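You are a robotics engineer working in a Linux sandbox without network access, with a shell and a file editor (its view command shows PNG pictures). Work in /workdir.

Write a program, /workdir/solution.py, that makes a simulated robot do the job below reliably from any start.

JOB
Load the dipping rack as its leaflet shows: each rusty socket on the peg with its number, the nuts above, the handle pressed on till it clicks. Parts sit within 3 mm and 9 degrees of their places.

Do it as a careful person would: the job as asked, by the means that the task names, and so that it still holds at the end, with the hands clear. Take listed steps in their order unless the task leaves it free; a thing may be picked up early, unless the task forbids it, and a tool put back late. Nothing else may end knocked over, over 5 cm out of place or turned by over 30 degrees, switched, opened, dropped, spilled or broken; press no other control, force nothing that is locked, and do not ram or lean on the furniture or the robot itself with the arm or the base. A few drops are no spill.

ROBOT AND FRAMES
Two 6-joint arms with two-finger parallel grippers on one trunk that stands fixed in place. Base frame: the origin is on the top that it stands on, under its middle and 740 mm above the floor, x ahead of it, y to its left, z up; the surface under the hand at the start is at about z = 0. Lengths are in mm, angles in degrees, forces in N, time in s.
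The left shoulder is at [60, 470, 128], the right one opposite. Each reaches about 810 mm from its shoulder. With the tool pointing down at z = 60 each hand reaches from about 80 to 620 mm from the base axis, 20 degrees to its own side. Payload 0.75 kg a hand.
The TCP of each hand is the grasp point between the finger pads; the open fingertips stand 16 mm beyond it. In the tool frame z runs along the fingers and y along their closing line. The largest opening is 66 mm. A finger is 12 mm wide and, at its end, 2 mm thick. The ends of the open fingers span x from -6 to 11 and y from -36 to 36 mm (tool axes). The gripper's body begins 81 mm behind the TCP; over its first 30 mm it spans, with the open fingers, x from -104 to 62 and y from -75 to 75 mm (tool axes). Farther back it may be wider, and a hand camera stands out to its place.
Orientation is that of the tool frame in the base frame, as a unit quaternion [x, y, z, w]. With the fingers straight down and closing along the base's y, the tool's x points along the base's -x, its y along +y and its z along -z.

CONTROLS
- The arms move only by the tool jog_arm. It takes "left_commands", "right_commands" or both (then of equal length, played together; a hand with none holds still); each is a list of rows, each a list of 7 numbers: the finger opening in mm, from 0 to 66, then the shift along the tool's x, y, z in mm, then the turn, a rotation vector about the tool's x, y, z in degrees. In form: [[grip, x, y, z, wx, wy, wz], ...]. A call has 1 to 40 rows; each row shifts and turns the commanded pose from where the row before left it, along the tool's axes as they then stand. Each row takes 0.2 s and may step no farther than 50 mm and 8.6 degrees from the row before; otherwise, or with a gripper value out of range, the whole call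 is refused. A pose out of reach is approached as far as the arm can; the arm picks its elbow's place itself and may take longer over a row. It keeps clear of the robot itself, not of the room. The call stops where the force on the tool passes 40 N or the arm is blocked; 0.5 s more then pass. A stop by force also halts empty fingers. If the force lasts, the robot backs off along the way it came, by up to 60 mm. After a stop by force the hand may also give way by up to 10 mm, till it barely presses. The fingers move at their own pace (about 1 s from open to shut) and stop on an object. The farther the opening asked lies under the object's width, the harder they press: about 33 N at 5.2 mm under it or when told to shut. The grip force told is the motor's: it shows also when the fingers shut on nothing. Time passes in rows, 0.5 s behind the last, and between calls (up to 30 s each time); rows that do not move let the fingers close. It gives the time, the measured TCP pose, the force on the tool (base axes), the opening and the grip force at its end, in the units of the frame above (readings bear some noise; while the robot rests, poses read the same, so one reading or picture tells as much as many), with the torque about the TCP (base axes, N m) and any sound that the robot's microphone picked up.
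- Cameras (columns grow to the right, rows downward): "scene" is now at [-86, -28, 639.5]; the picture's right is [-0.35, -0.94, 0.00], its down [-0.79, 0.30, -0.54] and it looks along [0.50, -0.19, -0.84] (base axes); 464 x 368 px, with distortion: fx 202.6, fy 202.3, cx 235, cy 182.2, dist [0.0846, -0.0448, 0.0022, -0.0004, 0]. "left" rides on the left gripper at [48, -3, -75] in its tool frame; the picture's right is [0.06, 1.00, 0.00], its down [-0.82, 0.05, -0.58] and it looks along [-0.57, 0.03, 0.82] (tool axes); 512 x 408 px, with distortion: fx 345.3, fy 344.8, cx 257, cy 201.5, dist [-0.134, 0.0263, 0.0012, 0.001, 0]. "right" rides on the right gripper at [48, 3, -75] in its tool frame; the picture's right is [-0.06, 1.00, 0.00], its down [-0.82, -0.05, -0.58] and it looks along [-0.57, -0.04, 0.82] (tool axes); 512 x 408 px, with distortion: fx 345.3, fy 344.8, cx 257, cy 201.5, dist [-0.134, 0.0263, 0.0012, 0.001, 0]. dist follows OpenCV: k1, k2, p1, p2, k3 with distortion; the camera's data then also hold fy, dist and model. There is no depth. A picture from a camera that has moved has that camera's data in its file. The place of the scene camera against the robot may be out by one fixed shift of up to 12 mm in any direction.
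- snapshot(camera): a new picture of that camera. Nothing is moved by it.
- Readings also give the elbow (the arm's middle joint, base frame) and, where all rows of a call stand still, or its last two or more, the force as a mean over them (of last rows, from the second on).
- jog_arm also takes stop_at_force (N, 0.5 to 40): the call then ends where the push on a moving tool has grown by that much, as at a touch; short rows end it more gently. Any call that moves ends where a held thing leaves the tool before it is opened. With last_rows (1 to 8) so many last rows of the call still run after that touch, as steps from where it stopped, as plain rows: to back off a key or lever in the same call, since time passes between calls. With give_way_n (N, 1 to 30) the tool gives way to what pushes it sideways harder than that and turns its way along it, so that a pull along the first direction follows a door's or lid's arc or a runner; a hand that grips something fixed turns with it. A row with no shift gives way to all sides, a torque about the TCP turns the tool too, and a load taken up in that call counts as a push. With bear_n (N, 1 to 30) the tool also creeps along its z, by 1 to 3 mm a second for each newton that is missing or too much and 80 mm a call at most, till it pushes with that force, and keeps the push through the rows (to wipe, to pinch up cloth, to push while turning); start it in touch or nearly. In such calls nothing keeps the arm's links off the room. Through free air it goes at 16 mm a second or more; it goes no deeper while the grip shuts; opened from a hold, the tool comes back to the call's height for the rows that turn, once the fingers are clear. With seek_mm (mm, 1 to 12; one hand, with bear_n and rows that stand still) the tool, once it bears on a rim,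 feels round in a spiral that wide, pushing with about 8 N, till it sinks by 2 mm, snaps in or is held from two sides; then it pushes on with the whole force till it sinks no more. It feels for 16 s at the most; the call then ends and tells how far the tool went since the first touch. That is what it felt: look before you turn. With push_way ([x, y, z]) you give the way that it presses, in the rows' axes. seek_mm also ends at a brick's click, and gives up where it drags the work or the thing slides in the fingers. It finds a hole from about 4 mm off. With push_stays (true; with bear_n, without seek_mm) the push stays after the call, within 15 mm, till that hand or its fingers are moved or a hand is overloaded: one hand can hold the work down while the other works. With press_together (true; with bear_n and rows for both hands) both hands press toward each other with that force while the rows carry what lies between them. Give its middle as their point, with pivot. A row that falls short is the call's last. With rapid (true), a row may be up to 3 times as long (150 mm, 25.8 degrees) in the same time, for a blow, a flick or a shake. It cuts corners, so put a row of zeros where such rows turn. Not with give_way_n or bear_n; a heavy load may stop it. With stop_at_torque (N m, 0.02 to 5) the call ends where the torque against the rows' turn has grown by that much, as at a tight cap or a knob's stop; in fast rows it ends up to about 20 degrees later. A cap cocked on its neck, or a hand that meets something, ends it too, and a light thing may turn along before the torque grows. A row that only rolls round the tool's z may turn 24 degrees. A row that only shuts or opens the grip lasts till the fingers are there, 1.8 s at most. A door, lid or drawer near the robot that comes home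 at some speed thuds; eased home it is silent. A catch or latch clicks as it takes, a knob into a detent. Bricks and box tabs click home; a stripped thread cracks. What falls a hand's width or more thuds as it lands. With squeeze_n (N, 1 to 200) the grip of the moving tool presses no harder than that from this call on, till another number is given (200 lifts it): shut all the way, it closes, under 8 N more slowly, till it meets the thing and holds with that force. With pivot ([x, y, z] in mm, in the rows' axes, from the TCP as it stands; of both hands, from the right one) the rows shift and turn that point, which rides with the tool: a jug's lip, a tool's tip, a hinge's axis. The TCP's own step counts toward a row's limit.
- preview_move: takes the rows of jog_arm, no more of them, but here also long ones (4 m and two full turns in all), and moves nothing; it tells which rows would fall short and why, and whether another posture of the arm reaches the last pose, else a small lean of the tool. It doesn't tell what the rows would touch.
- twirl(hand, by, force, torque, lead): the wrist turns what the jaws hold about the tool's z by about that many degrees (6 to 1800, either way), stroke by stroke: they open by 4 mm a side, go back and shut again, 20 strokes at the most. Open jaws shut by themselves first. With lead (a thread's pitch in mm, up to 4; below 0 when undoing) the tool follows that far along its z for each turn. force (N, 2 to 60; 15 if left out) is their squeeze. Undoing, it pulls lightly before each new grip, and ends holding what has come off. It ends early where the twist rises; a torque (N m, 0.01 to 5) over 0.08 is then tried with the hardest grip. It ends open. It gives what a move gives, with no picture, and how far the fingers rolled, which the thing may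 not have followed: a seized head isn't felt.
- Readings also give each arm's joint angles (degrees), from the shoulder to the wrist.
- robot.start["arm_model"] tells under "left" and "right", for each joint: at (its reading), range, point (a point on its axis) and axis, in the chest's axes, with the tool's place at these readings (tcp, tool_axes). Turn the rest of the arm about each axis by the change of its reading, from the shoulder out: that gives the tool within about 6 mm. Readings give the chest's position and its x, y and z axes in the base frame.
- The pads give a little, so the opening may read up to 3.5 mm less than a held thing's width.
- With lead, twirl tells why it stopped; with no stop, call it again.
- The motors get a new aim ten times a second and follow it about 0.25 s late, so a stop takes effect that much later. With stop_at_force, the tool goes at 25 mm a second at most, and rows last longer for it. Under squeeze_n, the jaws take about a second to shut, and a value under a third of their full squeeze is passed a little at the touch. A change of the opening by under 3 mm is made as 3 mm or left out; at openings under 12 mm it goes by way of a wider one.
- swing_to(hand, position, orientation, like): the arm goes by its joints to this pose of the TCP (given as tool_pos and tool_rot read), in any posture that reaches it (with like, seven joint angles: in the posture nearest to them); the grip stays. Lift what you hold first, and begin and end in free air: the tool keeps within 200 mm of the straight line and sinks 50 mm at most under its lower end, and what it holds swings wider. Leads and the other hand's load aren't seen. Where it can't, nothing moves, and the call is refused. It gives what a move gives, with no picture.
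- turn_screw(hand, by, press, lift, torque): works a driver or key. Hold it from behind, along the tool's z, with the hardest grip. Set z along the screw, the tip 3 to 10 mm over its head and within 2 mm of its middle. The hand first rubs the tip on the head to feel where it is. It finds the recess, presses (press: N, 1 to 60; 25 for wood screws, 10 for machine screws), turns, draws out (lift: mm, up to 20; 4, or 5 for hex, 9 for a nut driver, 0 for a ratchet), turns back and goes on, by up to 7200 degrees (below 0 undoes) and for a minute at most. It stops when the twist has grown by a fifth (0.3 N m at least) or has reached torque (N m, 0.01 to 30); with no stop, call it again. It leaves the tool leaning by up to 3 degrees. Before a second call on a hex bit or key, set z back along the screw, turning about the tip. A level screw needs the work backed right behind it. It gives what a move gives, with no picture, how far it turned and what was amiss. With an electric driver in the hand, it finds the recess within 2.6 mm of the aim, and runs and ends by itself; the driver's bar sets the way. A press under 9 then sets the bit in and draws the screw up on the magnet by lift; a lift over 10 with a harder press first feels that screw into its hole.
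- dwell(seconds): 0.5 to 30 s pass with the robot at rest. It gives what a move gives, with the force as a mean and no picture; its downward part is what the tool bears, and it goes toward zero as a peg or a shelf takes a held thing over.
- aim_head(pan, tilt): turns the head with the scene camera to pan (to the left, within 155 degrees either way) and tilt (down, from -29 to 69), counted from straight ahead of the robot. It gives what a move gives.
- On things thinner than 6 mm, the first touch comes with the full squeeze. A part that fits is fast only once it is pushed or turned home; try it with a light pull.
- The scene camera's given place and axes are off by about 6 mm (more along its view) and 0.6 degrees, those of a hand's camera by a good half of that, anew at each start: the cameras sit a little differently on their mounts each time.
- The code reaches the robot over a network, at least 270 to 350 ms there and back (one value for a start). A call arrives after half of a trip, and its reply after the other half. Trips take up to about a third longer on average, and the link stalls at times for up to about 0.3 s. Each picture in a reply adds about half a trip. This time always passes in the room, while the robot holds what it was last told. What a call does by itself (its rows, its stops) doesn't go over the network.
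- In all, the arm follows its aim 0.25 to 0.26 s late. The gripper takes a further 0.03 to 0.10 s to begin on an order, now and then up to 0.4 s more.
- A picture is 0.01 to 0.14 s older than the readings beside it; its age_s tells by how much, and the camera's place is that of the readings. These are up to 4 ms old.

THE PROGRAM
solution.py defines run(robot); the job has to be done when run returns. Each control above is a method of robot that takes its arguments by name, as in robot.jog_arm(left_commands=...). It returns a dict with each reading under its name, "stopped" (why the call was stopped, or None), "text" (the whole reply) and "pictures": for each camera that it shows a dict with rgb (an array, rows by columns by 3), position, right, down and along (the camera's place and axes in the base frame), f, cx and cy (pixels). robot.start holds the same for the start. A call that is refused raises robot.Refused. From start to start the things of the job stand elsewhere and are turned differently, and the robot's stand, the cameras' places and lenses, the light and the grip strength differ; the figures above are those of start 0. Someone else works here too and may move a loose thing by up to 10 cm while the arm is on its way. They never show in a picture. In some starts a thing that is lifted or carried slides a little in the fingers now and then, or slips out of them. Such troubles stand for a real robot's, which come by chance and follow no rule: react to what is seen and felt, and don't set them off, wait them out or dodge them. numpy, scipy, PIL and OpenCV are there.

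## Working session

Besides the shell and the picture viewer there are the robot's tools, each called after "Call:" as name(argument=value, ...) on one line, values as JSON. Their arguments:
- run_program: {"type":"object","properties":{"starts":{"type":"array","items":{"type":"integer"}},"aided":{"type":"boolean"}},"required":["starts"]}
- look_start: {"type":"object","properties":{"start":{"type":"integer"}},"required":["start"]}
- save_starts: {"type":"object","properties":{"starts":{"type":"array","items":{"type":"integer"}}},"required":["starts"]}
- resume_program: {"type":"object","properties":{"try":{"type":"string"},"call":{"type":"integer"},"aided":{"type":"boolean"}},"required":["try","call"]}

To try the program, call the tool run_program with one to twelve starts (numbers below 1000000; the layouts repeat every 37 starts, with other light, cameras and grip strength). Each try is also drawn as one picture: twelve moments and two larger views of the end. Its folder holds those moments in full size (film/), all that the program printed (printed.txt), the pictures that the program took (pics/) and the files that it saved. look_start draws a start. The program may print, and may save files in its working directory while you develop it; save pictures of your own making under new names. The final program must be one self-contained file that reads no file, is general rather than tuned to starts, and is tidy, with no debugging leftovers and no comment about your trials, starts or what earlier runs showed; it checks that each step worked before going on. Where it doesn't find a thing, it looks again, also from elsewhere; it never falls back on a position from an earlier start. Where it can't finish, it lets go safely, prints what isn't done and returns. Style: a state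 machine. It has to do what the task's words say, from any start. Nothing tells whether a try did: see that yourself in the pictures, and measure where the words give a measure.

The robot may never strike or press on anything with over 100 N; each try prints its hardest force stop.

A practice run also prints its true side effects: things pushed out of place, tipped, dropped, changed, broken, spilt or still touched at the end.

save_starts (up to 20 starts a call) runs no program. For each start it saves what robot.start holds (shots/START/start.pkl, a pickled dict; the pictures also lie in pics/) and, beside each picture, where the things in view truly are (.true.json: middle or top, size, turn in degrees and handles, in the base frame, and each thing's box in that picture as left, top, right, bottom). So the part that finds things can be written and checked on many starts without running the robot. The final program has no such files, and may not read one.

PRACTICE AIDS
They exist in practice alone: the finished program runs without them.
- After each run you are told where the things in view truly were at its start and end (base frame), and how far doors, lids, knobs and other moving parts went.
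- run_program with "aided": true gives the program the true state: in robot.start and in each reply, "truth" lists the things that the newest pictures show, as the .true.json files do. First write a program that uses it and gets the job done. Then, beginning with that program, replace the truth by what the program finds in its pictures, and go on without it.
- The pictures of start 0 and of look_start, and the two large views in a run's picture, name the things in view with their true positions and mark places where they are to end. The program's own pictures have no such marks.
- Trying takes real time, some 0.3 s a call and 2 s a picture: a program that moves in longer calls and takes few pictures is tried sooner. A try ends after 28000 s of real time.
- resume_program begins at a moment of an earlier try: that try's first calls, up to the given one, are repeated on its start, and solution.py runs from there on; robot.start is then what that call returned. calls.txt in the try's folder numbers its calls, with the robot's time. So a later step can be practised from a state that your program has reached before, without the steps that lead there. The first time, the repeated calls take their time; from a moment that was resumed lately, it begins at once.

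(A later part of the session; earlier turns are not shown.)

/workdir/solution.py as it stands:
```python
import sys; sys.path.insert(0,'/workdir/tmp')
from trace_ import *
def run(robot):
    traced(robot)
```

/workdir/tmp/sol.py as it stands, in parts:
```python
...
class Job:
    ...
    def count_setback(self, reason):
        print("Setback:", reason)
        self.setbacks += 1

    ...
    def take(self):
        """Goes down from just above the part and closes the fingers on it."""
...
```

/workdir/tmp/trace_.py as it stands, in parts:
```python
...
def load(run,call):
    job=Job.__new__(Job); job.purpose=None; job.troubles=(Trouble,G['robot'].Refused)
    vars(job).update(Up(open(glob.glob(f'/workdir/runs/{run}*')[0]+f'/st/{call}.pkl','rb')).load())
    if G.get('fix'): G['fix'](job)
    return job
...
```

Call:
run_program(starts=[105,110,111,112,113,114,115,116,117,118,119,120])

```text
start 105: the program ran to its end; ended at 1228 s after 967 calls; force stops 0; side effects: none; picture: runs/035_start105/film.png
truly, at the start (base frame, mm): rusty size twelve socket middle [371.0, 207.0, 13.0], turned 92.0 degrees; rusty size fourteen socket middle [256.0, -214.0, 14.0], turned 7.0 degrees; rusty size seventeen socket middle [446.0, -27.0, 15.0], turned 74.0 degrees; rusty size nineteen socket middle [185.0, -119.0, 16.0], turned 16.0 degrees; rusty size twenty-two socket middle [471.0, -88.0, 17.0], turned -57.0 degrees; rusty size twenty-four socket middle [471.0, 93.0, 18.0], turned -57.0 degrees; long grey tube middle [383.0, 69.0, 22.0], turned -127.0 degrees; blue peg deck middle [418.0, -283.0, 13.0], turned -84.0 degrees; big rusty nut middle [88.0, -45.0, 7.0], turned 1.0 degrees; big rusty nut middle [506.0, -429.0, 7.0], turned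 -9.0 degrees; big rusty nut middle [267.0, -319.0, 7.0], turned 152.0 degrees; big rusty nut middle [282.0, -479.0, 7.0], turned 113.0 degrees; big rusty nut middle [452.0, -159.0, 7.0], turned 11.0 degrees; big rusty nut middle [447.0, -400.0, 7.0], turned -140.0 degrees; short black collar middle [282.0, 208.0, 7.0], turned 87.0 degrees; orange lifting handle middle [266.0, 30.0, 12.0], turned -178.0 degrees
truly, at the end (base frame, mm): rusty size twelve socket middle [320.0, -52.0, 24.0], turned -90.0 degrees; rusty size fourteen socket middle [279.0, -76.0, 25.0], turned -30.0 degrees; rusty size seventeen socket middle [279.0, -123.0, 26.0], turned 30.0 degrees; rusty size nineteen socket middle [320.0, -147.0, 27.0], turned 90.0 degrees; rusty size twenty-two socket middle [362.0, -123.0, 28.0], turned -30.0 degrees; rusty size twenty-four socket middle [361.0, -76.0, 29.0], turned 30.0 degrees; long grey tube middle [320.0, -100.0, 33.0], turned -131.0 degrees; blue peg deck middle [320.0, -99.0, 68.0], turned -31.0 degrees; big rusty nut middle [279.0, -74.0, 67.0], turned -31.0 degrees; big rusty nut middle [319.0, -147.0, 67.0], turned 89.0 degrees; big rusty nut middle [321.0, -52.0, 67.0], turned 29.0 degrees; big rusty nut middle [361.0, -124.0, 67.0], turned 91.0 degrees; big rusty nut middle [362.0, -77.0, 67.0], turned 148.0 degrees; big rusty nut middle [278.0, -122.0, 67.0], turned -90.0 degrees; orange lifting handle middle [320.0, -100.0, 111.0], turned 91.0 degrees; grey middle plate middle [405.0, 371.0, 16.0], turned -90.0 degrees

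start 110: the program ran to its end; ended at 1418 s after 1026 calls; force stops 0; side effects: none; picture: runs/035_start110/film.png
truly, at the start (base frame, mm): rusty size twelve socket middle [489.0, -34.0, 13.0], turned 58.0 degrees; rusty size fourteen socket middle [135.0, 69.0, 14.0], turned -128.0 degrees; rusty size seventeen socket middle [195.0, 204.0, 15.0], turned 169.0 degrees; rusty size nineteen socket middle [466.0, 154.0, 16.0], turned -89.0 degrees; rusty size twenty-two socket middle [448.0, 74.0, 17.0], turned -6.0 degrees; rusty size twenty-four socket middle [370.0, 82.0, 18.0], turned -52.0 degrees; long grey tube middle [337.0, 18.0, 22.0], turned 64.0 degrees; blue peg deck middle [553.0, -285.0, 13.0], turned -13.0 degrees; big rusty nut middle [469.0, 18.0, 7.0], turned 101.0 degrees; big rusty nut middle [218.0, -510.0, 7.0], turned 160.0 degrees; big rusty nut middle [264.0, -338.0, 7.0], turned 110.0 degrees; big rusty nut middle [125.0, -254.0, 7.0], turned -25.0 degrees; big rusty nut middle [372.0, -464.0, 7.0], turned -129.0 degrees; big rusty nut middle [152.0, -186.0, 7.0], turned -158.0 degrees; short black collar middle [275.0, 109.0, 7.0], turned 70.0 degrees; orange lifting handle middle [278.0, 204.0, 12.0], turned 121.0 degrees
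truly, at the end (base frame, mm): rusty size fourteen socket middle [278.0, -76.0, 25.0], turned 150.0 degrees; rusty size nineteen socket middle [320.0, -148.0, 27.0], turned -90.0 degrees; rusty size twenty-two socket middle [361.0, -124.0, 28.0], turned -30.0 degrees; blue peg deck middle [320.0, -100.0, 68.0], turned 29.0 degrees; big rusty nut middle [321.0, -51.0, 67.0], turned 149.0 degrees; big rusty nut middle [278.0, -75.0, 67.0], turned -29.0 degrees; big rusty nut middle [278.0, -123.0, 67.0], turned 90.0 degrees; big rusty nut middle [319.0, -148.0, 67.0], turned -32.0 degrees; big rusty nut middle [362.0, -76.0, 67.0], turned -33.0 degrees; orange lifting handle middle [320.0, -100.0, 111.0], turned 90.0 degrees; grey middle plate middle [405.0, 370.0, 16.0], turned -90.0 degrees; short silver collar middle [343.0, 440.0, 6.0], turned -90.0 degrees; wing nut middle [265.0, 359.0, 9.0], turned -90.0 degrees; wing nut middle [265.0, 427.0, 9.0], turned -90.0 degrees; batten rest middle [450.0, 383.0, 7.0], turned -90.0 degrees; short silver collar middle [343.0, 495.0, 6.0], turned -90.0 degrees

start 111: the program ran to its end; ended at 1254 s after 878 calls; force stops 0; side effects: none; picture: runs/035_start111/film.png
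truly, at the start (base frame, mm): rusty size twelve socket middle [260.0, 28.0, 13.0], turned -160.0 degrees; rusty size fourteen socket middle [298.0, 119.0, 14.0], turned 33.0 degrees; rusty size seventeen socket middle [492.0, 187.0, 15.0], turned -98.0 degrees; rusty size nineteen socket middle [394.0, 39.0, 16.0], turned 145.0 degrees; rusty size twenty-two socket middle [472.0, -40.0, 17.0], turned -135.0 degrees; rusty size twenty-four socket middle [182.0, -134.0, 18.0], turned -32.0 degrees; long grey tube middle [412.0, 141.0, 22.0], turned -83.0 degrees; blue peg deck middle [440.0, -280.0, 13.0], turned -90.0 degrees; big rusty nut middle [259.0, -452.0, 7.0], turned -42.0 degrees; big rusty nut middle [351.0, -381.0, 7.0], turned 146.0 degrees; big rusty nut middle [338.0, -483.0, 7.0], turned -148.0 degrees; big rusty nut middle [414.0, -459.0, 7.0], turned 74.0 degrees; big rusty nut middle [447.0, -149.0, 7.0], turned -65.0 degrees; big rusty nut middle [287.0, -224.0, 7.0], turned -69.0 degrees; short black collar middle [187.0, 126.0, 7.0], turned -62.0 degrees; orange lifting handle middle [329.0, 226.0, 12.0], turned 141.0 degrees
truly, at the end (base frame, mm): rusty size twelve socket middle [320.0, -52.0, 24.0], turned 90.0 degrees; rusty size fourteen socket middle [278.0, -76.0, 25.0], turned -30.0 degrees; rusty size seventeen socket middle [279.0, -123.0, 26.0], turned -150.0 degrees; rusty size nineteen socket middle [320.0, -148.0, 27.0], turned 90.0 degrees; rusty size twenty-two socket middle [361.0, -123.0, 28.0], turned -30.0 degrees; rusty size twenty-four socket middle [362.0, -76.0, 29.0], turned 30.0 degrees; long grey tube middle [320.0, -100.0, 33.0], turned -120.0 degrees; blue peg deck middle [320.0, -100.0, 68.0], turned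 -90.0 degrees; big rusty nut middle [279.0, -123.0, 67.0], turned -32.0 degrees; big rusty nut middle [278.0, -76.0, 67.0], turned 150.0 degrees; big rusty nut middle [361.0, -124.0, 67.0], turned -29.0 degrees; big rusty nut middle [320.0, -147.0, 67.0], turned -150.0 degrees; big rusty nut middle [320.0, -52.0, 67.0], turned -150.0 degrees; big rusty nut middle [361.0, -76.0, 67.0], turned 30.0 degrees; orange lifting handle middle [320.0, -100.0, 111.0], turned 90.0 degrees; grey middle plate middle [405.0, 371.0, 16.0], turned -90.0 degrees

start 112: the program ran to its end; ended at 1278 s after 891 calls; force stops 0; side effects: none; picture: runs/035_start112/film.png
truly, at the start (base frame, mm): rusty size twelve socket middle [314.0, 40.0, 13.0], turned -162.0 degrees; rusty size fourteen socket middle [176.0, -247.0, 14.0], turned 94.0 degrees; rusty size seventeen socket middle [273.0, 181.0, 15.0], turned 134.0 degrees; rusty size nineteen socket middle [171.0, 191.0, 16.0], turned 141.0 degrees; rusty size twenty-two socket middle [401.0, 0.0, 17.0], turned 171.0 degrees; rusty size twenty-four socket middle [51.0, -143.0, 18.0], turned 2.0 degrees; long grey tube middle [438.0, 62.0, 22.0], turned -169.0 degrees; blue peg deck middle [482.0, -341.0, 13.0], turned -20.0 degrees; big rusty nut middle [171.0, 63.0, 7.0], turned 0.0 degrees; big rusty nut middle [406.0, -209.0, 7.0], turned -105.0 degrees; big rusty nut middle [230.0, -245.0, 7.0], turned 8.0 degrees; big rusty nut middle [61.0, -245.0, 7.0], turned 112.0 degrees; big rusty nut middle [406.0, -474.0, 7.0], turned 151.0 degrees; big rusty nut middle [255.0, -433.0, 7.0], turned 41.0 degrees; short black collar middle [186.0, 293.0, 7.0], turned 152.0 degrees; orange lifting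 handle middle [291.0, -249.0, 12.0], turned -16.0 degrees
truly, at the end (base frame, mm): rusty size twelve socket middle [270.0, -52.0, 24.0], turned 91.0 degrees; rusty size fourteen socket middle [228.0, -75.0, 25.0], turned -30.0 degrees; rusty size twenty-two socket middle [312.0, -124.0, 28.0], turned 150.0 degrees; blue peg deck middle [270.0, -100.0, 68.0], turned -30.0 degrees; big rusty nut middle [228.0, -76.0, 67.0], turned -90.0 degrees; big rusty nut middle [270.0, -51.0, 67.0], turned 150.0 degrees; big rusty nut middle [311.0, -76.0, 67.0], turned -150.0 degrees; big rusty nut middle [229.0, -123.0, 67.0], turned -150.0 degrees; big rusty nut middle [269.0, -148.0, 67.0], turned 150.0 degrees; short black collar middle [270.0, -100.0, 87.0], turned 49.0 degrees; orange lifting handle middle [270.0, -100.0, 111.0], turned -86.0 degrees; grey middle plate middle [355.0, 370.0, 16.0], turned -90.0 degrees; batten rest middle [400.0, 383.0, 7.0], turned -90.0 degrees; short silver collar middle [293.0, 440.0, 6.0], turned -90.0 degrees; red cover plate middle [445.0, 383.0, 17.0], turned -90.0 degrees; short silver collar middle [293.0, 495.0, 6.0], turned -90.0 degrees

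start 113: the program ran to its end; ended at 1186 s after 900 calls; force stops 0; side effects: none; picture: runs/035_start113/film.png
truly, at the start (base frame, mm): rusty size twelve socket middle [257.0, 208.0, 13.0], turned 30.0 degrees; rusty size fourteen socket middle [445.0, -93.0, 14.0], turned -97.0 degrees; rusty size seventeen socket middle [435.0, 7.0, 15.0], turned 68.0 degrees; rusty size nineteen socket middle [203.0, 0.0, 16.0], turned -148.0 degrees; rusty size twenty-two socket middle [247.0, 99.0, 17.0], turned 142.0 degrees; rusty size twenty-four socket middle [335.0, 131.0, 18.0], turned 42.0 degrees; long grey tube middle [436.0, -40.0, 22.0], turned -91.0 degrees; blue peg deck middle [450.0, -446.0, 13.0], turned 170.0 degrees; big rusty nut middle [318.0, -25.0, 7.0], turned 55.0 degrees; big rusty nut middle [117.0, -234.0, 7.0], turned 112.0 degrees; big rusty nut middle [375.0, -321.0, 7.0], turned -154.0 degrees; big rusty nut middle [324.0, -377.0, 7.0], turned 19.0 degrees; big rusty nut middle [416.0, -235.0, 7.0], turned 88.0 degrees; big rusty nut middle [237.0, -328.0, 7.0], turned 31.0 degrees; short black collar middle [155.0, -5.0, 7.0], turned -105.0 degrees; orange lifting handle middle [432.0, 162.0, 12.0], turned 132.0 degrees
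truly, at the end (base frame, mm): rusty size twelve socket middle [270.0, -102.0, 24.0], turned -90.0 degrees; rusty size fourteen socket middle [229.0, -126.0, 25.0], turned 150.0 degrees; rusty size nineteen socket middle [270.0, -198.0, 27.0], turned -90.0 degrees; rusty size twenty-two socket middle [311.0, -174.0, 28.0], turned 150.0 degrees; blue peg deck middle [270.0, -150.0, 68.0], turned -150.0 degrees; big rusty nut middle [312.0, -125.0, 67.0], turned 152.0 degrees; big rusty nut middle [229.0, -126.0, 67.0], turned 31.0 degrees; big rusty nut middle [271.0, -197.0, 67.0], turned -29.0 degrees; big rusty nut middle [311.0, -173.0, 67.0], turned 150.0 degrees; big rusty nut middle [270.0, -101.0, 67.0], turned -31.0 degrees; big rusty nut middle [228.0, -173.0, 67.0], turned -90.0 degrees; orange lifting handle middle [270.0, -150.0, 111.0], turned 90.0 degrees; grey middle plate middle [355.0, 320.0, 16.0], turned -90.0 degrees; short silver collar middle [293.0, 390.0, 6.0], turned -90.0 degrees; batten rest middle [400.0, 333.0, 7.0], turned -90.0 degrees; short silver collar middle [293.0, 445.0, 6.0], turned -90.0 degrees

start 114: the program ran to its end; ended at 1304 s after 983 calls; force stops 0; side effects: none; picture: runs/035_start114/film.png
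truly, at the start (base frame, mm): rusty size twelve socket middle [482.0, -171.0, 13.0], turned 172.0 degrees; rusty size fourteen socket middle [243.0, 283.0, 14.0], turned 131.0 degrees; rusty size seventeen socket middle [240.0, 24.0, 15.0], turned 10.0 degrees; rusty size nineteen socket middle [474.0, -76.0, 16.0], turned -76.0 degrees; rusty size twenty-two socket middle [349.0, 69.0, 17.0], turned 114.0 degrees; rusty size twenty-four socket middle [180.0, -182.0, 18.0], turned -13.0 degrees; long grey tube middle [254.0, 148.0, 22.0], turned 161.0 degrees; blue peg deck middle [515.0, -356.0, 13.0], turned -163.0 degrees; big rusty nut middle [82.0, -286.0, 7.0], turned 98.0 degrees; big rusty nut middle [207.0, -373.0, 7.0], turned -141.0 degrees; big rusty nut middle [172.0, -237.0, 7.0], turned 40.0 degrees; big rusty nut middle [278.0, -483.0, 7.0], turned -13.0 degrees; big rusty nut middle [388.0, -283.0, 7.0], turned -147.0 degrees; big rusty nut middle [314.0, -253.0, 7.0], turned 32.0 degrees; short black collar middle [466.0, 170.0, 7.0], turned 96.0 degrees; orange lifting handle middle [403.0, 129.0, 12.0], turned -84.0 degrees
truly, at the end (base frame, mm): rusty size twelve socket middle [320.0, -52.0, 24.0], turned 90.0 degrees; rusty size fourteen socket middle [278.0, -76.0, 25.0], turned -30.0 degrees; rusty size seventeen socket middle [279.0, -124.0, 26.0], turned 30.0 degrees; rusty size nineteen socket middle [320.0, -148.0, 27.0], turned -90.0 degrees; rusty size twenty-two socket middle [362.0, -124.0, 28.0], turned 150.0 degrees; rusty size twenty-four socket middle [362.0, -76.0, 29.0], turned -150.0 degrees; long grey tube middle [320.0, -100.0, 33.0], turned 141.0 degrees; blue peg deck middle [320.0, -100.0, 68.0], turned -149.0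 degrees; big rusty nut middle [321.0, -147.0, 67.0], turned 150.0 degrees; big rusty nut middle [279.0, -124.0, 67.0], turned -90.0 degrees; big rusty nut middle [278.0, -76.0, 67.0], turned -29.0 degrees; big rusty nut middle [362.0, -123.0, 67.0], turned 30.0 degrees; big rusty nut middle [319.0, -52.0, 67.0], turned 151.0 degrees; big rusty nut middle [361.0, -75.0, 67.0], turned 152.0 degrees; short black collar middle [320.0, -100.0, 87.0], turned 25.0 degrees; orange lifting handle middle [320.0, -100.0, 111.0], turned 90.0 degrees

start 115: the program ran to its end; ended at 1357 s after 1035 calls; force stops 0; side effects: none; picture: runs/035_start115/film.png
truly, at the start (base frame, mm): rusty size twelve socket middle [93.0, -17.0, 13.0], turned 59.0 degrees; rusty size fourteen socket middle [92.0, -138.0, 14.0], turned -31.0 degrees; rusty size seventeen socket middle [384.0, 263.0, 15.0], turned 59.0 degrees; rusty size nineteen socket middle [251.0, 265.0, 16.0], turned -96.0 degrees; rusty size twenty-two socket middle [345.0, 83.0, 17.0], turned 100.0 degrees; rusty size twenty-four socket middle [436.0, 83.0, 18.0], turned 81.0 degrees; long grey tube middle [138.0, 74.0, 22.0], turned -110.0 degrees; blue peg deck middle [423.0, -300.0, 13.0], turned -94.0 degrees; big rusty nut middle [300.0, -425.0, 7.0], turned -38.0 degrees; big rusty nut middle [182.0, -203.0, 7.0], turned -10.0 degrees; big rusty nut middle [246.0, -263.0, 7.0], turned -155.0 degrees; big rusty nut middle [405.0, 33.0, 7.0], turned 166.0 degrees; big rusty nut middle [284.0, -372.0, 7.0], turned 20.0 degrees; big rusty nut middle [413.0, -407.0, 7.0], turned 95.0 degrees; short black collar middle [221.0, 99.0, 7.0], turned -96.0 degrees; orange lifting handle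 middle [270.0, 191.0, 12.0], turned 161.0 degrees
truly, at the end (base frame, mm): rusty size twelve socket middle [320.0, -52.0, 24.0], turned 91.0 degrees; rusty size fourteen socket middle [278.0, -76.0, 25.0], turned 150.0 degrees; rusty size seventeen socket middle [278.0, -124.0, 26.0], turned 32.0 degrees; rusty size nineteen socket middle [320.0, -148.0, 27.0], turned -90.0 degrees; rusty size twenty-two socket middle [362.0, -124.0, 28.0], turned 149.0 degrees; rusty size twenty-four socket middle [362.0, -76.0, 29.0], turned -150.0 degrees; long grey tube middle [320.0, -100.0, 33.0], turned -136.0 degrees; blue peg deck middle [320.0, -100.0, 68.0], turned -90.0 degrees; big rusty nut middle [321.0, -51.0, 67.0], turned -150.0 degrees; big rusty nut middle [278.0, -76.0, 67.0], turned 149.0 degrees; big rusty nut middle [362.0, -75.0, 67.0], turned -90.0 degrees; big rusty nut middle [278.0, -123.0, 67.0], turned 31.0 degrees; big rusty nut middle [320.0, -147.0, 67.0], turned -151.0 degrees; short black collar middle [320.0, -100.0, 87.0], turned -116.0 degrees; orange lifting handle middle [320.0, -100.0, 111.0], turned 90.0 degrees; grey middle plate middle [405.0, 370.0, 16.0], turned -90.0 degrees

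start 116: the program ran to its end; ended at 1290 s after 989 calls; force stops 0; side effects: none; picture: runs/035_start116/film.png
truly, at the start (base frame, mm): rusty size twelve socket middle [152.0, 17.0, 13.0], turned 13.0 degrees; rusty size fourteen socket middle [186.0, 113.0, 14.0], turned -152.0 degrees; rusty size seventeen socket middle [94.0, 80.0, 15.0], turned 49.0 degrees; rusty size nineteen socket middle [291.0, 244.0, 16.0], turned -141.0 degrees; rusty size twenty-two socket middle [259.0, 300.0, 17.0], turned 96.0 degrees; rusty size twenty-four socket middle [283.0, 107.0, 18.0], turned 36.0 degrees; long grey tube middle [441.0, -42.0, 22.0], turned 175.0 degrees; blue peg deck middle [528.0, -395.0, 13.0], turned 60.0 degrees; big rusty nut middle [296.0, -486.0, 7.0], turned -86.0 degrees; big rusty nut middle [383.0, -290.0, 7.0], turned 174.0 degrees; big rusty nut middle [322.0, -316.0, 7.0], turned 155.0 degrees; big rusty nut middle [403.0, -348.0, 7.0], turned 78.0 degrees; big rusty nut middle [479.0, -158.0, 7.0], turned -96.0 degrees; big rusty nut middle [91.0, -280.0, 7.0], turned 44.0 degrees; short black collar middle [338.0, 68.0, 7.0], turned 18.0 degrees; orange lifting handle middle [444.0, 64.0, 12.0], turned -53.0 degrees
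truly, at the end (base frame, mm): rusty size twelve socket middle [320.0, -52.0, 24.0], turned -90.0 degrees; rusty size nineteen socket middle [320.0, -148.0, 27.0], turned -90.0 degrees; rusty size twenty-two socket middle [361.0, -124.0, 28.0], turned 150.0 degrees; blue peg deck middle [320.0, -100.0, 68.0], turned 90.0 degrees; big rusty nut middle [319.0, -52.0, 67.0], turned 90.0 degrees; big rusty nut middle [278.0, -76.0, 67.0], turned 150.0 degrees; big rusty nut middle [278.0, -124.0, 67.0], turned 90.0 degrees; big rusty nut middle [362.0, -75.0, 67.0], turned 29.0 degrees; big rusty nut middle [320.0, -148.0, 67.0], turned 91.0 degrees; orange lifting handle middle [320.0, -100.0, 111.0], turned -90.0 degrees; grey middle plate middle [405.0, 370.0, 16.0], turned -90.0 degrees; short silver collar middle [343.0, 440.0, 6.0], turned -90.0 degrees; wing nut middle [265.0, 359.0, 9.0], turned -90.0 degrees; batten rest middle [450.0, 383.0, 7.0], turned -90.0 degrees; wing nut middle [265.0, 427.0, 9.0], turned -90.0 degrees; short silver collar middle [343.0, 495.0, 6.0], turned -90.0 degrees

start 117: the program ran to its end; ended at 1060 s after 798 calls; force stops 0; side effects: none; picture: runs/035_start117/film.png
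truly, at the start (base frame, mm): rusty size twelve socket middle [420.0, -84.0, 13.0], turned 124.0 degrees; rusty size fourteen socket middle [72.0, -237.0, 14.0], turned 125.0 degrees; rusty size seventeen socket middle [163.0, -4.0, 15.0], turned -161.0 degrees; rusty size nineteen socket middle [131.0, -134.0, 16.0], turned -90.0 degrees; rusty size twenty-two socket middle [449.0, -278.0, 17.0], turned 4.0 degrees; rusty size twenty-four socket middle [212.0, 90.0, 18.0], turned 75.0 degrees; long grey tube middle [322.0, 50.0, 22.0], turned 153.0 degrees; blue peg deck middle [348.0, -407.0, 13.0], turned -89.0 degrees; big rusty nut middle [222.0, -555.0, 7.0], turned 119.0 degrees; big rusty nut middle [222.0, -463.0, 7.0], turned -88.0 degrees; big rusty nut middle [528.0, -432.0, 7.0], turned -36.0 degrees; big rusty nut middle [226.0, 4.0, 7.0], turned 172.0 degrees; big rusty nut middle [404.0, -511.0, 7.0], turned 166.0 degrees; big rusty nut middle [479.0, -188.0, 7.0], turned 172.0 degrees; short black collar middle [339.0, -52.0, 7.0], turned -85.0 degrees; orange lifting handle middle [419.0, 73.0, 12.0], turned -16.0 degrees
truly, at the end (base frame, mm): rusty size fourteen socket middle [279.0, -176.0, 25.0], turned 150.0 degrees; rusty size seventeen socket middle [279.0, -224.0, 26.0], turned -150.0 degrees; rusty size nineteen socket middle [320.0, -248.0, 27.0], turned -89.0 degrees; rusty size twenty-two socket middle [362.0, -224.0, 28.0], turned 149.0 degrees; rusty size twenty-four socket middle [362.0, -176.0, 29.0], turned -150.0 degrees; blue peg deck middle [320.0, -200.0, 68.0], turned -29.0 degrees; big rusty nut middle [362.0, -222.0, 67.0], turned -29.0 degrees; big rusty nut middle [278.0, -177.0, 67.0], turned -88.0 degrees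; big rusty nut middle [279.0, -224.0, 67.0], turned 32.0 degrees; big rusty nut middle [320.0, -152.0, 67.0], turned 32.0 degrees; big rusty nut middle [321.0, -247.0, 67.0], turned -90.0 degrees; big rusty nut middle [361.0, -175.0, 67.0], turned -89.0 degrees; short black collar middle [320.0, -199.0, 87.0], turned -91.0 degrees; orange lifting handle middle [320.0, -200.0, 111.0], turned 89.0 degrees; short silver collar middle [343.0, 395.0, 6.0], turned -90.0 degrees; short silver collar middle [343.0, 340.0, 6.0], turned -90.0 degrees

start 118: the program ran to its end; ended at 1468 s after 1069 calls; force stops 0; side effects: none; picture: runs/035_start118/film.png
truly, at the start (base frame, mm): rusty size twelve socket middle [173.0, 242.0, 13.0], turned -59.0 degrees; rusty size fourteen socket middle [149.0, 83.0, 14.0], turned -118.0 degrees; rusty size seventeen socket middle [448.0, 49.0, 15.0], turned -143.0 degrees; rusty size nineteen socket middle [201.0, 92.0, 16.0], turned 112.0 degrees; rusty size twenty-two socket middle [123.0, 140.0, 17.0], turned 164.0 degrees; rusty size twenty-four socket middle [334.0, 38.0, 18.0], turned 49.0 degrees; long grey tube middle [207.0, -191.0, 22.0], turned 157.0 degrees; blue peg deck middle [436.0, -302.0, 13.0], turned 168.0 degrees; big rusty nut middle [128.0, -362.0, 7.0], turned 105.0 degrees; big rusty nut middle [484.0, -110.0, 7.0], turned -24.0 degrees; big rusty nut middle [213.0, -416.0, 7.0], turned 89.0 degrees; big rusty nut middle [470.0, -16.0, 7.0], turned -29.0 degrees; big rusty nut middle [126.0, -86.0, 7.0], turned -138.0 degrees; big rusty nut middle [116.0, -235.0, 7.0], turned 128.0 degrees; short black collar middle [287.0, 99.0, 7.0], turned -157.0 degrees; orange lifting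 handle middle [277.0, 155.0, 12.0], turned -5.0 degrees
truly, at the end (base frame, mm): rusty size twelve socket middle [320.0, -52.0, 24.0], turned 90.0 degrees; rusty size fourteen socket middle [279.0, -76.0, 25.0], turned 150.0 degrees; rusty size seventeen socket middle [279.0, -124.0, 26.0], turned -150.0 degrees; rusty size nineteen socket middle [321.0, -147.0, 27.0], turned 89.0 degrees; rusty size twenty-two socket middle [362.0, -123.0, 28.0], turned 150.0 degrees; rusty size twenty-four socket middle [361.0, -76.0, 29.0], turned -149.0 degrees; long grey tube middle [321.0, -100.0, 33.0], turned 139.0 degrees; blue peg deck middle [320.0, -100.0, 68.0], turned -149.0 degrees; big rusty nut middle [321.0, -147.0, 67.0], turned 151.0 degrees; big rusty nut middle [361.0, -75.0, 67.0], turned 91.0 degrees; big rusty nut middle [319.0, -52.0, 67.0], turned -148.0 degrees; big rusty nut middle [278.0, -76.0, 67.0], turned 153.0 degrees; big rusty nut middle [279.0, -124.0, 67.0], turned 91.0 degrees; short black collar middle [321.0, -100.0, 87.0], turned 146.0 degrees; orange lifting handle middle [320.0, -100.0, 111.0], turned 91.0 degrees; grey middle plate middle [405.0, 371.0, 16.0], turned -90.0 degrees

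start 119: the program ran to its end; ended at 1156 s after 829 calls; force stops 0; side effects: none; picture: runs/035_start119/film.png
truly, at the start (base frame, mm): rusty size twelve socket middle [409.0, -30.0, 13.0], turned 28.0 degrees; rusty size fourteen socket middle [445.0, -178.0, 14.0], turned 4.0 degrees; rusty size seventeen socket middle [455.0, -80.0, 15.0], turned 36.0 degrees; rusty size nineteen socket middle [320.0, 187.0, 16.0], turned 152.0 degrees; rusty size twenty-two socket middle [301.0, 63.0, 17.0], turned 129.0 degrees; rusty size twenty-four socket middle [280.0, -57.0, 18.0], turned 87.0 degrees; long grey tube middle [175.0, 76.0, 22.0], turned -114.0 degrees; blue peg deck middle [418.0, -366.0, 13.0], turned -89.0 degrees; big rusty nut middle [270.0, -417.0, 7.0], turned 159.0 degrees; big rusty nut middle [178.0, -268.0, 7.0], turned -170.0 degrees; big rusty nut middle [484.0, -507.0, 7.0], turned -173.0 degrees; big rusty nut middle [111.0, -216.0, 7.0], turned 32.0 degrees; big rusty nut middle [303.0, -320.0, 7.0], turned 132.0 degrees; big rusty nut middle [318.0, -514.0, 7.0], turned -152.0 degrees; short black collar middle [300.0, 9.0, 7.0], turned 98.0 degrees; orange lifting handle middle [88.0, -124.0, 12.0], turned -148.0 degrees
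truly, at the end (base frame, mm): rusty size fourteen socket middle [278.0, -176.0, 25.0], turned -31.0 degrees; rusty size seventeen socket middle [279.0, -224.0, 26.0], turned 30.0 degrees; rusty size nineteen socket middle [321.0, -248.0, 27.0], turned 90.0 degrees; rusty size twenty-two socket middle [362.0, -224.0, 28.0], turned 150.0 degrees; long grey tube middle [320.0, -200.0, 33.0], turned -135.0 degrees; blue peg deck middle [320.0, -200.0, 68.0], turned -31.0 degrees; big rusty nut middle [279.0, -223.0, 67.0], turned -151.0 degrees; big rusty nut middle [320.0, -151.0, 67.0], turned -151.0 degrees; big rusty nut middle [362.0, -224.0, 67.0], turned -29.0 degrees; big rusty nut middle [279.0, -176.0, 67.0], turned -29.0 degrees; big rusty nut middle [363.0, -176.0, 67.0], turned -30.0 degrees; big rusty nut middle [321.0, -248.0, 67.0], turned -31.0 degrees; short black collar middle [320.0, -200.0, 87.0], turned 84.0 degrees; orange lifting handle middle [320.0, -200.0, 111.0], turned 85.0 degrees; short silver collar middle [343.0, 395.0, 6.0], turned -90.0 degrees; short silver collar middle [343.0, 340.0, 6.0], turned -90.0 degrees

start 120: the program ran to its end; ended at 1551 s after 1159 calls; force stops 0; side effects: none; picture: runs/035_start120/film.png
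truly, at the start (base frame, mm): rusty size twelve socket middle [139.0, -105.0, 13.0], turned -33.0 degrees; rusty size fourteen socket middle [204.0, -114.0, 14.0], turned -120.0 degrees; rusty size seventeen socket middle [159.0, 27.0, 15.0], turned 172.0 degrees; rusty size nineteen socket middle [212.0, 126.0, 16.0], turned -7.0 degrees; rusty size twenty-two socket middle [257.0, -243.0, 17.0], turned -81.0 degrees; rusty size twenty-four socket middle [413.0, 256.0, 18.0], turned -135.0 degrees; long grey tube middle [297.0, 193.0, 22.0], turned 109.0 degrees; blue peg deck middle [444.0, -289.0, 13.0], turned -95.0 degrees; big rusty nut middle [473.0, -152.0, 7.0], turned -175.0 degrees; big rusty nut middle [132.0, -252.0, 7.0], turned -93.0 degrees; big rusty nut middle [198.0, -431.0, 7.0], turned 103.0 degrees; big rusty nut middle [256.0, -398.0, 7.0], turned -68.0 degrees; big rusty nut middle [293.0, -317.0, 7.0], turned -134.0 degrees; big rusty nut middle [365.0, -472.0, 7.0], turned 167.0 degrees; short black collar middle [481.0, 50.0, 7.0], turned 115.0 degrees; orange lifting handle middle [374.0, 54.0, 12.0], turned 77.0 degrees
truly, at the end (base frame, mm): rusty size twelve socket middle [320.0, -52.0, 24.0], turned -90.0 degrees; rusty size fourteen socket middle [279.0, -76.0, 25.0], turned 150.0 degrees; rusty size nineteen socket middle [320.0, -148.0, 27.0], turned 90.0 degrees; rusty size twenty-two socket middle [362.0, -124.0, 28.0], turned -30.0 degrees; blue peg deck middle [320.0, -100.0, 68.0], turned -90.0 degrees; big rusty nut middle [362.0, -75.0, 67.0], turned -29.0 degrees; big rusty nut middle [278.0, -77.0, 67.0], turned -31.0 degrees; big rusty nut middle [321.0, -147.0, 67.0], turned 149.0 degrees; big rusty nut middle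 [278.0, -124.0, 67.0], turned -29.0 degrees; big rusty nut middle [319.0, -52.0, 67.0], turned 151.0 degrees; big rusty nut middle [362.0, -123.0, 67.0], turned -89.0 degrees; orange lifting handle middle [320.0, -100.0, 111.0], turned 89.0 degrees; grey middle plate middle [405.0, 370.0, 16.0], turned -90.0 degrees; short silver collar middle [343.0, 440.0, 6.0], turned -90.0 degrees; wing nut middle [265.0, 359.0, 9.0], turned -90.0 degrees; wing nut middle [265.0, 427.0, 9.0], turned -90.0 degrees
```

```bash
cd /workdir; cp tmp/sol.py solution.py; cp -r src tmp/src_035; for d in runs/035_*; do echo "${d#runs/035_} | $(grep -E 'twist' $d/out.txt | awk '{printf "%s%s ",($3=="True"?"":"x"),$4}')| h$(grep -c 'insert handle' $d/out.txt) ins$(grep -c '== insert' $d/out.txt) | $(grep -E 'Setback|loaded|Not done|LEANT|Trace' $d/out.txt | cut -c1-75 | sed 's/Setback: //' | tr '\n' ';')"; done; for s in 112 119; do awk '/== insert handle/{b=""} {b=b"\n"$0} END{print b}' runs/035_start$s/out.txt | cut -c1-120| sed 's/  */ /g'; done
```

```text
start105 | 1.8 -1.6 -0.9 | h2 ins17 | The rack is loaded.;
start110 | 4.9 -1.7 -0.9 | h2 ins18 | the hand did not get down to the nut;the right arm stopped: it fell short;The rack is loaded.;
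start111 | -1.6 0.5 | h1 ins18 | The rack is loaded.;
start112 | -0.5 | h3 ins19 | the right arm stopped: stopped in row 6 (right hand): the held thi;The rack is loaded.;
start113 | 0.1 | h1 ins17 | the socket 14 is not where it was;the socket 14 is not where it was;The rack is loaded.;
start114 | 0.8 | h1 ins18 | The rack is loaded.;
start115 | 2.0 -0.4 | h1 ins19 | the socket 24 is not where it was;the socket 24 is not where it was;The rack is loaded.;
start116 | 0.4 | h4 ins19 | the socket 14 lies too far askew in the grip;The rack is loaded.;
start117 | 1.1 | h3 ins18 | The rack is loaded.;
start118 | 0.9 | h5 ins20 | the right arm stopped: stopped in row 8 (right hand): the held thi;The rack is loaded.;
start119 | 4.7 1.6 -1.3 -0.3 | h2 ins18 | The rack is loaded.;
start120 | 3.7 3.3 -2.2 0.3 | h1 ins18 | the collar is not where it was;the collar is not where it was;The rack is loaded.;

[858] == insert handle t 1232.5 cpu 59
[860] centre miss [-0.3 -0. -1.2 -0. -0.1 -0. ]
[866] creep False miss [ 0.9 -0.3 4.2] F 7.8/0.8
[867] push z 112.2 [273.83 -97.78] [-0.5 -0.4 9.6]
[868] push z 112.1 [273.83 -97.68] [-1.4 -1.6 12. ]
[869] push z 111.9 [273.93 -97.78] [-2.6 -3.6 17. ]
[870] push z 111.7 [273.93 -97.69] [-2.7 -4.5 18.7]
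[871] push z 111.1 [273.84 -97.19] [-2.5 -4.4 20.4]
[872] push z 110.5 [273.94 -97.09] [-2.8 -5. 23.1]
[873] push z 110.4 [273.94 -97. ] [-3.4 -6.6 26.5]
[873] -> release [0.9 0.4 0.5] [array([ 0.95, -0.49, 0. ])]
[873] == release handle t 1250.2 cpu 59
[873] play 16
[876] == verify handle t 1256.3 cpu 59
[877] rack m 0.95 s 0.59 d [ 0.3 0. -0.1] 0.3
[877] seated m 0.86 s 1.00 [ 0.3 -0.5 1.6] lean 0.3 hd 4.0
[877] == press t 1256.3 cpu 59
[879] gap 0.0
[880] centre miss [-0.1 0. 4.8 -0.1 0.1 0. ]
[884] creep False miss [ 1.8 -1.1 3.7] F 12.1/1.0
[885] push z 146.0 [275.46 -97.85] [-2.4 -6.6 12.9]
[886] push z 146.0 [275.46 -97.85] [-1.5 -4.4 15.9]
[887] push z 145.9 [275.66 -97.56] [-1.5 -3.5 19.5]
[888] HEARD snap
[888] push z 145.2 [275.76 -97.56] [-1.3 -4.5 21.7]
[890] == finish t 1275.4 cpu 60
The rack is loaded.

[799] == insert handle t 1116.6 cpu 58
[802] centre miss [-0.2 0.2 -0.7 -0.1 -0.1 0.2]
[808] creep False miss [-0.7 -0.3 4.4] F 15.9/2.5
[809] push z 112.1 [ 316.71 -198.95] [ -8.6 -10.3 18.2]
[810] push z 111.1 [ 316.67 -198.43] [ -9.8 -10.2 19.5]
[811] push z 110.3 [ 316.65 -198.02] [-11.5 -11.6 19.9]
[811] -> release [-0.2 0.6 1.2] [array([-0.15, 0.01, 0. ])]
[811] == release handle t 1129.5 cpu 58
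[811] play 14
[814] == verify handle t 1134.7 cpu 58
[815] rack m 0.89 s 0.60 d [ 0.4 0. -0.1] -0.3
[815] seated m 0.82 s 1.00 [-0.4 -0. 2.4] lean 1.2 hd -4.7
[815] == press t 1134.7 cpu 58
[817] gap 0.0
[821] centre miss [-0.9 -0.7 -3.1 -0.4 0.1 0.1]
[822] creep False miss [ 1.6 -0.3 3.4] F 12.0/2.1
[823] push z 145.6 [ 318.85 -199.65] [-3.3 -4. 15.4]
[824] push z 145.6 [ 318.86 -199.54] [-4.3 -4.2 18.4]
[825] push z 145.6 [ 318.82 -199.54] [-4.8 -5. 20.6]
[826] HEARD snap
[826] push z 145.1 [ 317.94 -199.54] [-6.4 -6.6 22.7]
[828] == finish t 1152.1 cpu 58
The rack is loaded.
```

```bash
cd /workdir; for d in runs/025_* runs/026_* runs/028_* runs/035_*; do awk '/== insert handle/{b="";c="-";on=1} on&&/HEARD/&&!v{c="click"} on&&/push z/&&!v{f=$0} on&&/== verify handle/{v=1} v&&/seated m/{h=$NF; l=$(NF-2)} END{if(v){sub(/.*\] +\[/,"",f); sub(/\]/,"",f); print c,h,l,f}}' $d/out.txt; done | sort | awk '{printf "%s hd %s F(%s,%s,%s); ",$1,$2,$4,$5,$6}'; echo; grep -B8 -A3 "Setback" runs/035_start110/out.txt | cut -c1-130| sed 's/  */ /g'; grep -B7 -A12 "Setback" runs/035_start116/out.txt | cut -c1-130| sed 's/  */ /g'
```

```text
- hd -0.0 F(-5.2,-6.7,23.6); - hd -0.1 F(-7.7,-13.9,31.6); - hd -0.1 F(-2.8,-5.9,20.6); - hd -0.2 F(-6.8,-12.6,23.2); - hd -0.2 F(-3.1,-5.9,24.6); - hd -0.3 F(-5.4,-10.,24.); - hd -0.3 F(-6.1,-9.2,25.4); - hd -0.4 F(-5.2,-7.7,23.9); - hd -0.5 F(-9.8,-12.6,20.2); - hd -0.6 F(-3.3,-5.2,26.); - hd -0.8 F(-4.,-11.6,35.1); - hd -0.9 F(-4.9,-8.4,24.); - hd -1.0 F(-6.3,-11.,23.3); - hd -1.1 F(-5.6,-10.6,33.3); - hd -1.1 F(-8.,-9.9,23.); - hd -1.3 F(-5.8,-5.3,24.6); - hd -1.4 F(-6.2,-13.5,20.9); - hd -1.5 F(-8.2,-13.9,35.6); - hd -2.3 F(-4.5,-9.4,34.8); - hd -2.9 F(-5.3,-8.3,25.8); - hd -4.7 F(-11.5,-11.6,19.9); - hd 0.4 F(-4.3,-7.2,25.2); - hd 0.4 F(-3.7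,-7.1,25.9); - hd 1.4 F(-3.8,-11.,26.9); - hd 4.0 F(-3.4,-6.6,26.5); click hd -0.0 F(-2.1,-5.5,20.); click hd -0.1 F(-3.5,-9.4,23.); click hd -0.1 F(-2.,-5.4,20.7); click hd -0.2 F(-1.5,-4.2,17.2); click hd -0.8 F(-2.7,-4.1,20.6); click hd 0.1 F(-6.9,-10.2,25.); click hd 0.1 F(-5.3,-7.4,23.5); click hd 0.1 F(-3.,-4.9,19.5); click hd 0.2 F(-2.3,-4.3,19.7); click hd 0.2 F(-4.,-3.8,21.1); click hd 0.3 F(-0.1,-0.8,16.3); click hd 0.3 F(0.6,-3.,16.5); click hd 0.5 F(-0.9,-4.4,22.6); click hd 0.6 F(-2.8,-7.3,25.2); 
[630] == inspect nut t 793.9 cpu 40
[632] at [469.9 13.3 -0.4] lean 0.0 hd 39.9
[632] == plan nut t 800.0 cpu 40
[632] carry right facing -110 tilt 12 lean 0 width 23.9
[632] == pick nut t 800.0 cpu 40
[634] confirm m 0.90 s 1.00 d [-0.2 -0.5 -0.4]
[634] play 16
[643] creep False miss [4.1 3.9 5.7] F -1.0/0.7
Setback: the hand did not get down to the nut
[643] == recover nut t 819.1 cpu 40
Setback: the right arm stopped: it fell short
[645] == recover nut t 822.6 cpu 40
[648] == inspect nut t 826.9 cpu 40
[650] at [469.9 13.3 -0.3] lean 0.0 hd 40.1
[446] == pick socket 14 t 562.9 cpu 35
[449] confirm m 0.98 s 1.00 d [-3. 1.1 1.4]
[449] play 16
[456] centre miss [ 0.6 -1.1 -2.4 0. 0.1 -0.3]
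[457] gap 19.6
[460] held m 0.76 d [ 0.5 0.6 -0.4] turn [-0. 0.2 0. ]
[460] == carry socket 14 t 590.7 cpu 36
Setback: the socket 14 lies too far askew in the grip
[460] == recover socket 14 t 590.7 cpu 36
[462] == set_down socket 14 t 593.1 cpu 36
[464] held m 0.79 d [ 0. -0. -0.] turn [ 0.1 -0.1 0.7]
[470] creep False miss [2.1 0.3 2.1] F 10.4/2.7
[473] == inspect socket 14 t 611.6 cpu 36
[475] at [201.6 -79.9 -0.2] lean 0.0 hd -13.7
[475] == plan socket 14 t 614.6 cpu 37
[500] carry right facing -224 tilt 12 lean 0 width 20.4
[500] == pick socket 14 t 614.6 cpu 37
[502] confirm m 0.96 s 1.00 d [-0.2 -0.3 0.3]
[502] play 16
[510] centre miss [0.1 1. 1.1 0.2 0. 0.1]
```

```bash
cd /workdir; python - <<'E'
import pickle,numpy as np
for run,a,b in(('035_start112',871,876),('035_start119',809,814),('035_start110',634,648)):
    log=pickle.load(open(f'runs/{run}/log.pkl','rb'))[1]
    for i in range(a,b):
        n,kw,r=log[i]
        if n=='jog_arm': print(i+1,len(kw['right_commands']),np.round(np.sum(kw['right_commands'],0)[1:],1),r['right_tool_pos'],r['right_finger_gap'],np.take(r['right_joint angles'],[1,3,5]),r['right_wrist_force'],[v[:70] for k,v in r.items() if 'reach' in k])
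    print()
E
```

```text
872 1 [ 0.  -0.1  2.  -0.   0.  -0. ] [272.6, -99.9, 110.3] 22.4 [15.3 92.5 70.9] [-2.8, -5.0, 23.1] []
873 1 [ 0.  -0.1  2.  -0.   0.   0. ] [272.6, -99.8, 110.2] 22.4 [15.3 92.6 70.7] [-3.4, -6.6, 26.5] []
874 2 [0. 0. 0. 0. 0. 0.] [270.5, -100.2, 95.6] 40.3 [16.7 93.4 69.8] [0.7, 0.1, 2.1] []
875 8 [ -4.5  -3.2 -74.3   1.6  -2.5   0.7] [272.9, -100.2, 155.3] 40.3 [13.2 86.8 78.7] [0.8, 1.2, -3.2] []
876 2 [0. 0. 0. 0. 0. 0.] [272.9, -100.4, 156.5] 65.9 [13.1 86.6 78.9] [-0.6, 1.3, -1.8] []

810 1 [ 0.2 -0.   2.   0.  -0.   0. ] [317.5, -193.1, 111.9] 22.9 [  5.2 106.4  64.8] [-9.8, -10.2, 19.5] []
811 1 [ 0.2 -0.   2.  -0.   0.  -0. ] [317.5, -192.7, 111.1] 22.9 [  5.2 106.6  64.5] [-11.5, -11.6, 19.9] []
812 2 [0. 0. 0. 0. 0. 0.] [324.4, -192.3, 111.1] 38.0 [  5.3 106.6  63.1] [-2.9, -5.2, 16.1] []
813 7 [ -7.5   1.9 -64.9   0.3  -0.9  -0.9] [317.0, -192.5, 156.2] 38.0 [  2.6 100.9  72.8] [1.2, 1.6, -2.9] []
814 2 [0. 0. 0. 0. 0. 0.] [316.1, -192.0, 157.1] 66.1 [  2.5 100.8  72.9] [1.4, 1.2, -2.7] []

635 2 [0. 0. 0. 0. 0. 0.] [464.4, 6.7, 68.4] 40.0 [55.7 31.6 80. ] [-1.0, -0.9, -2.3] []
636 5 [-9.3 -4.  43.5  0.6 -2.2  0.5] [463.5, 9.7, 39.7] 40.0 [58.  32.4 77.9] [-4.0, -4.7, 0.7] []
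637 2 [ 7.   1.7  3.5 -0.7  2.  -0.1] [468.2, 14.6, 36.4] 40.0 [58.1 33.1 75.1] [-2.5, -2.7, 1.0] []
638 2 [10.4  1.4 -2.2 -0.6  1.9 -0.3] [473.8, 23.7, 40.9] 40.0 [59.9 29.  75.2] [-6.7, -7.6, -0.5] []
639 2 [-5.1 -2.3 -6.7  0.3 -0.8  0.1] [467.1, 18.2, 27.8] 40.0 [59.4 32.2 74.7] [4.5, 5.7, -1.8] []
640 1 [-0.1  3.4 -1.2 -0.1  0.2  0.3] [468.2, 17.6, 32.5] 40.0 [59.2 31.6 75.4] [-1.4, -1.8, -2.4] []
641 2 [-1.5  0.2  7.9  0.  -0.2  0.1] [469.9, 19.0, 33.5] 40.0 [59.2 31.5 74.9] [-3.2, -3.7, -0.9] []
642 1 [ 0.5  0.2 -0.2 -0.1  0.1 -0. ] [470.0, 19.1, 33.6] 40.0 [59.2 31.5 74.9] [-3.0, -2.5, -0.7] []
643 1 [ 1.1  0.3 -0.8 -0.1  0.2 -0. ] [470.4, 19.3, 29.8] 40.0 [59.3 32.2 74.1] [1.5, -0.7, -1.0] []
644 2 [0. 0. 0. 0. 0. 0.] [470.7, 19.6, 30.0] 46.0 [59.3 32.1 74. ] [6.0, 7.2, -0.5] []
645 6 [  7.9   1.3 -21.7   0.3  -1.1   0.1] [473.7, 21.3, 62.6] 46.0 [65.5 13.6 86.4] [-0.7, -0.7, 1.2] []
646 2 [0. 0. 0. 0. 0. 0.] [473.4, 20.8, 61.2] 51.9 [64.6 15.5 85.5] [0.0, -0.3, 1.1] []
647 3 [-0.4 -0.3 -2.8  0.1 -0.2 -0. ] [472.3, 19.6, 57.8] 51.9 [64.6 16.1 85.5] [2.1, 2.6, -0.6] []
648 2 [0. 0. 0. 0. 0. 0.] [472.1, 20.0, 60.2] 66.0 [64.9 15.  86.2] [-2.0, -2.0, -0.2] []
```

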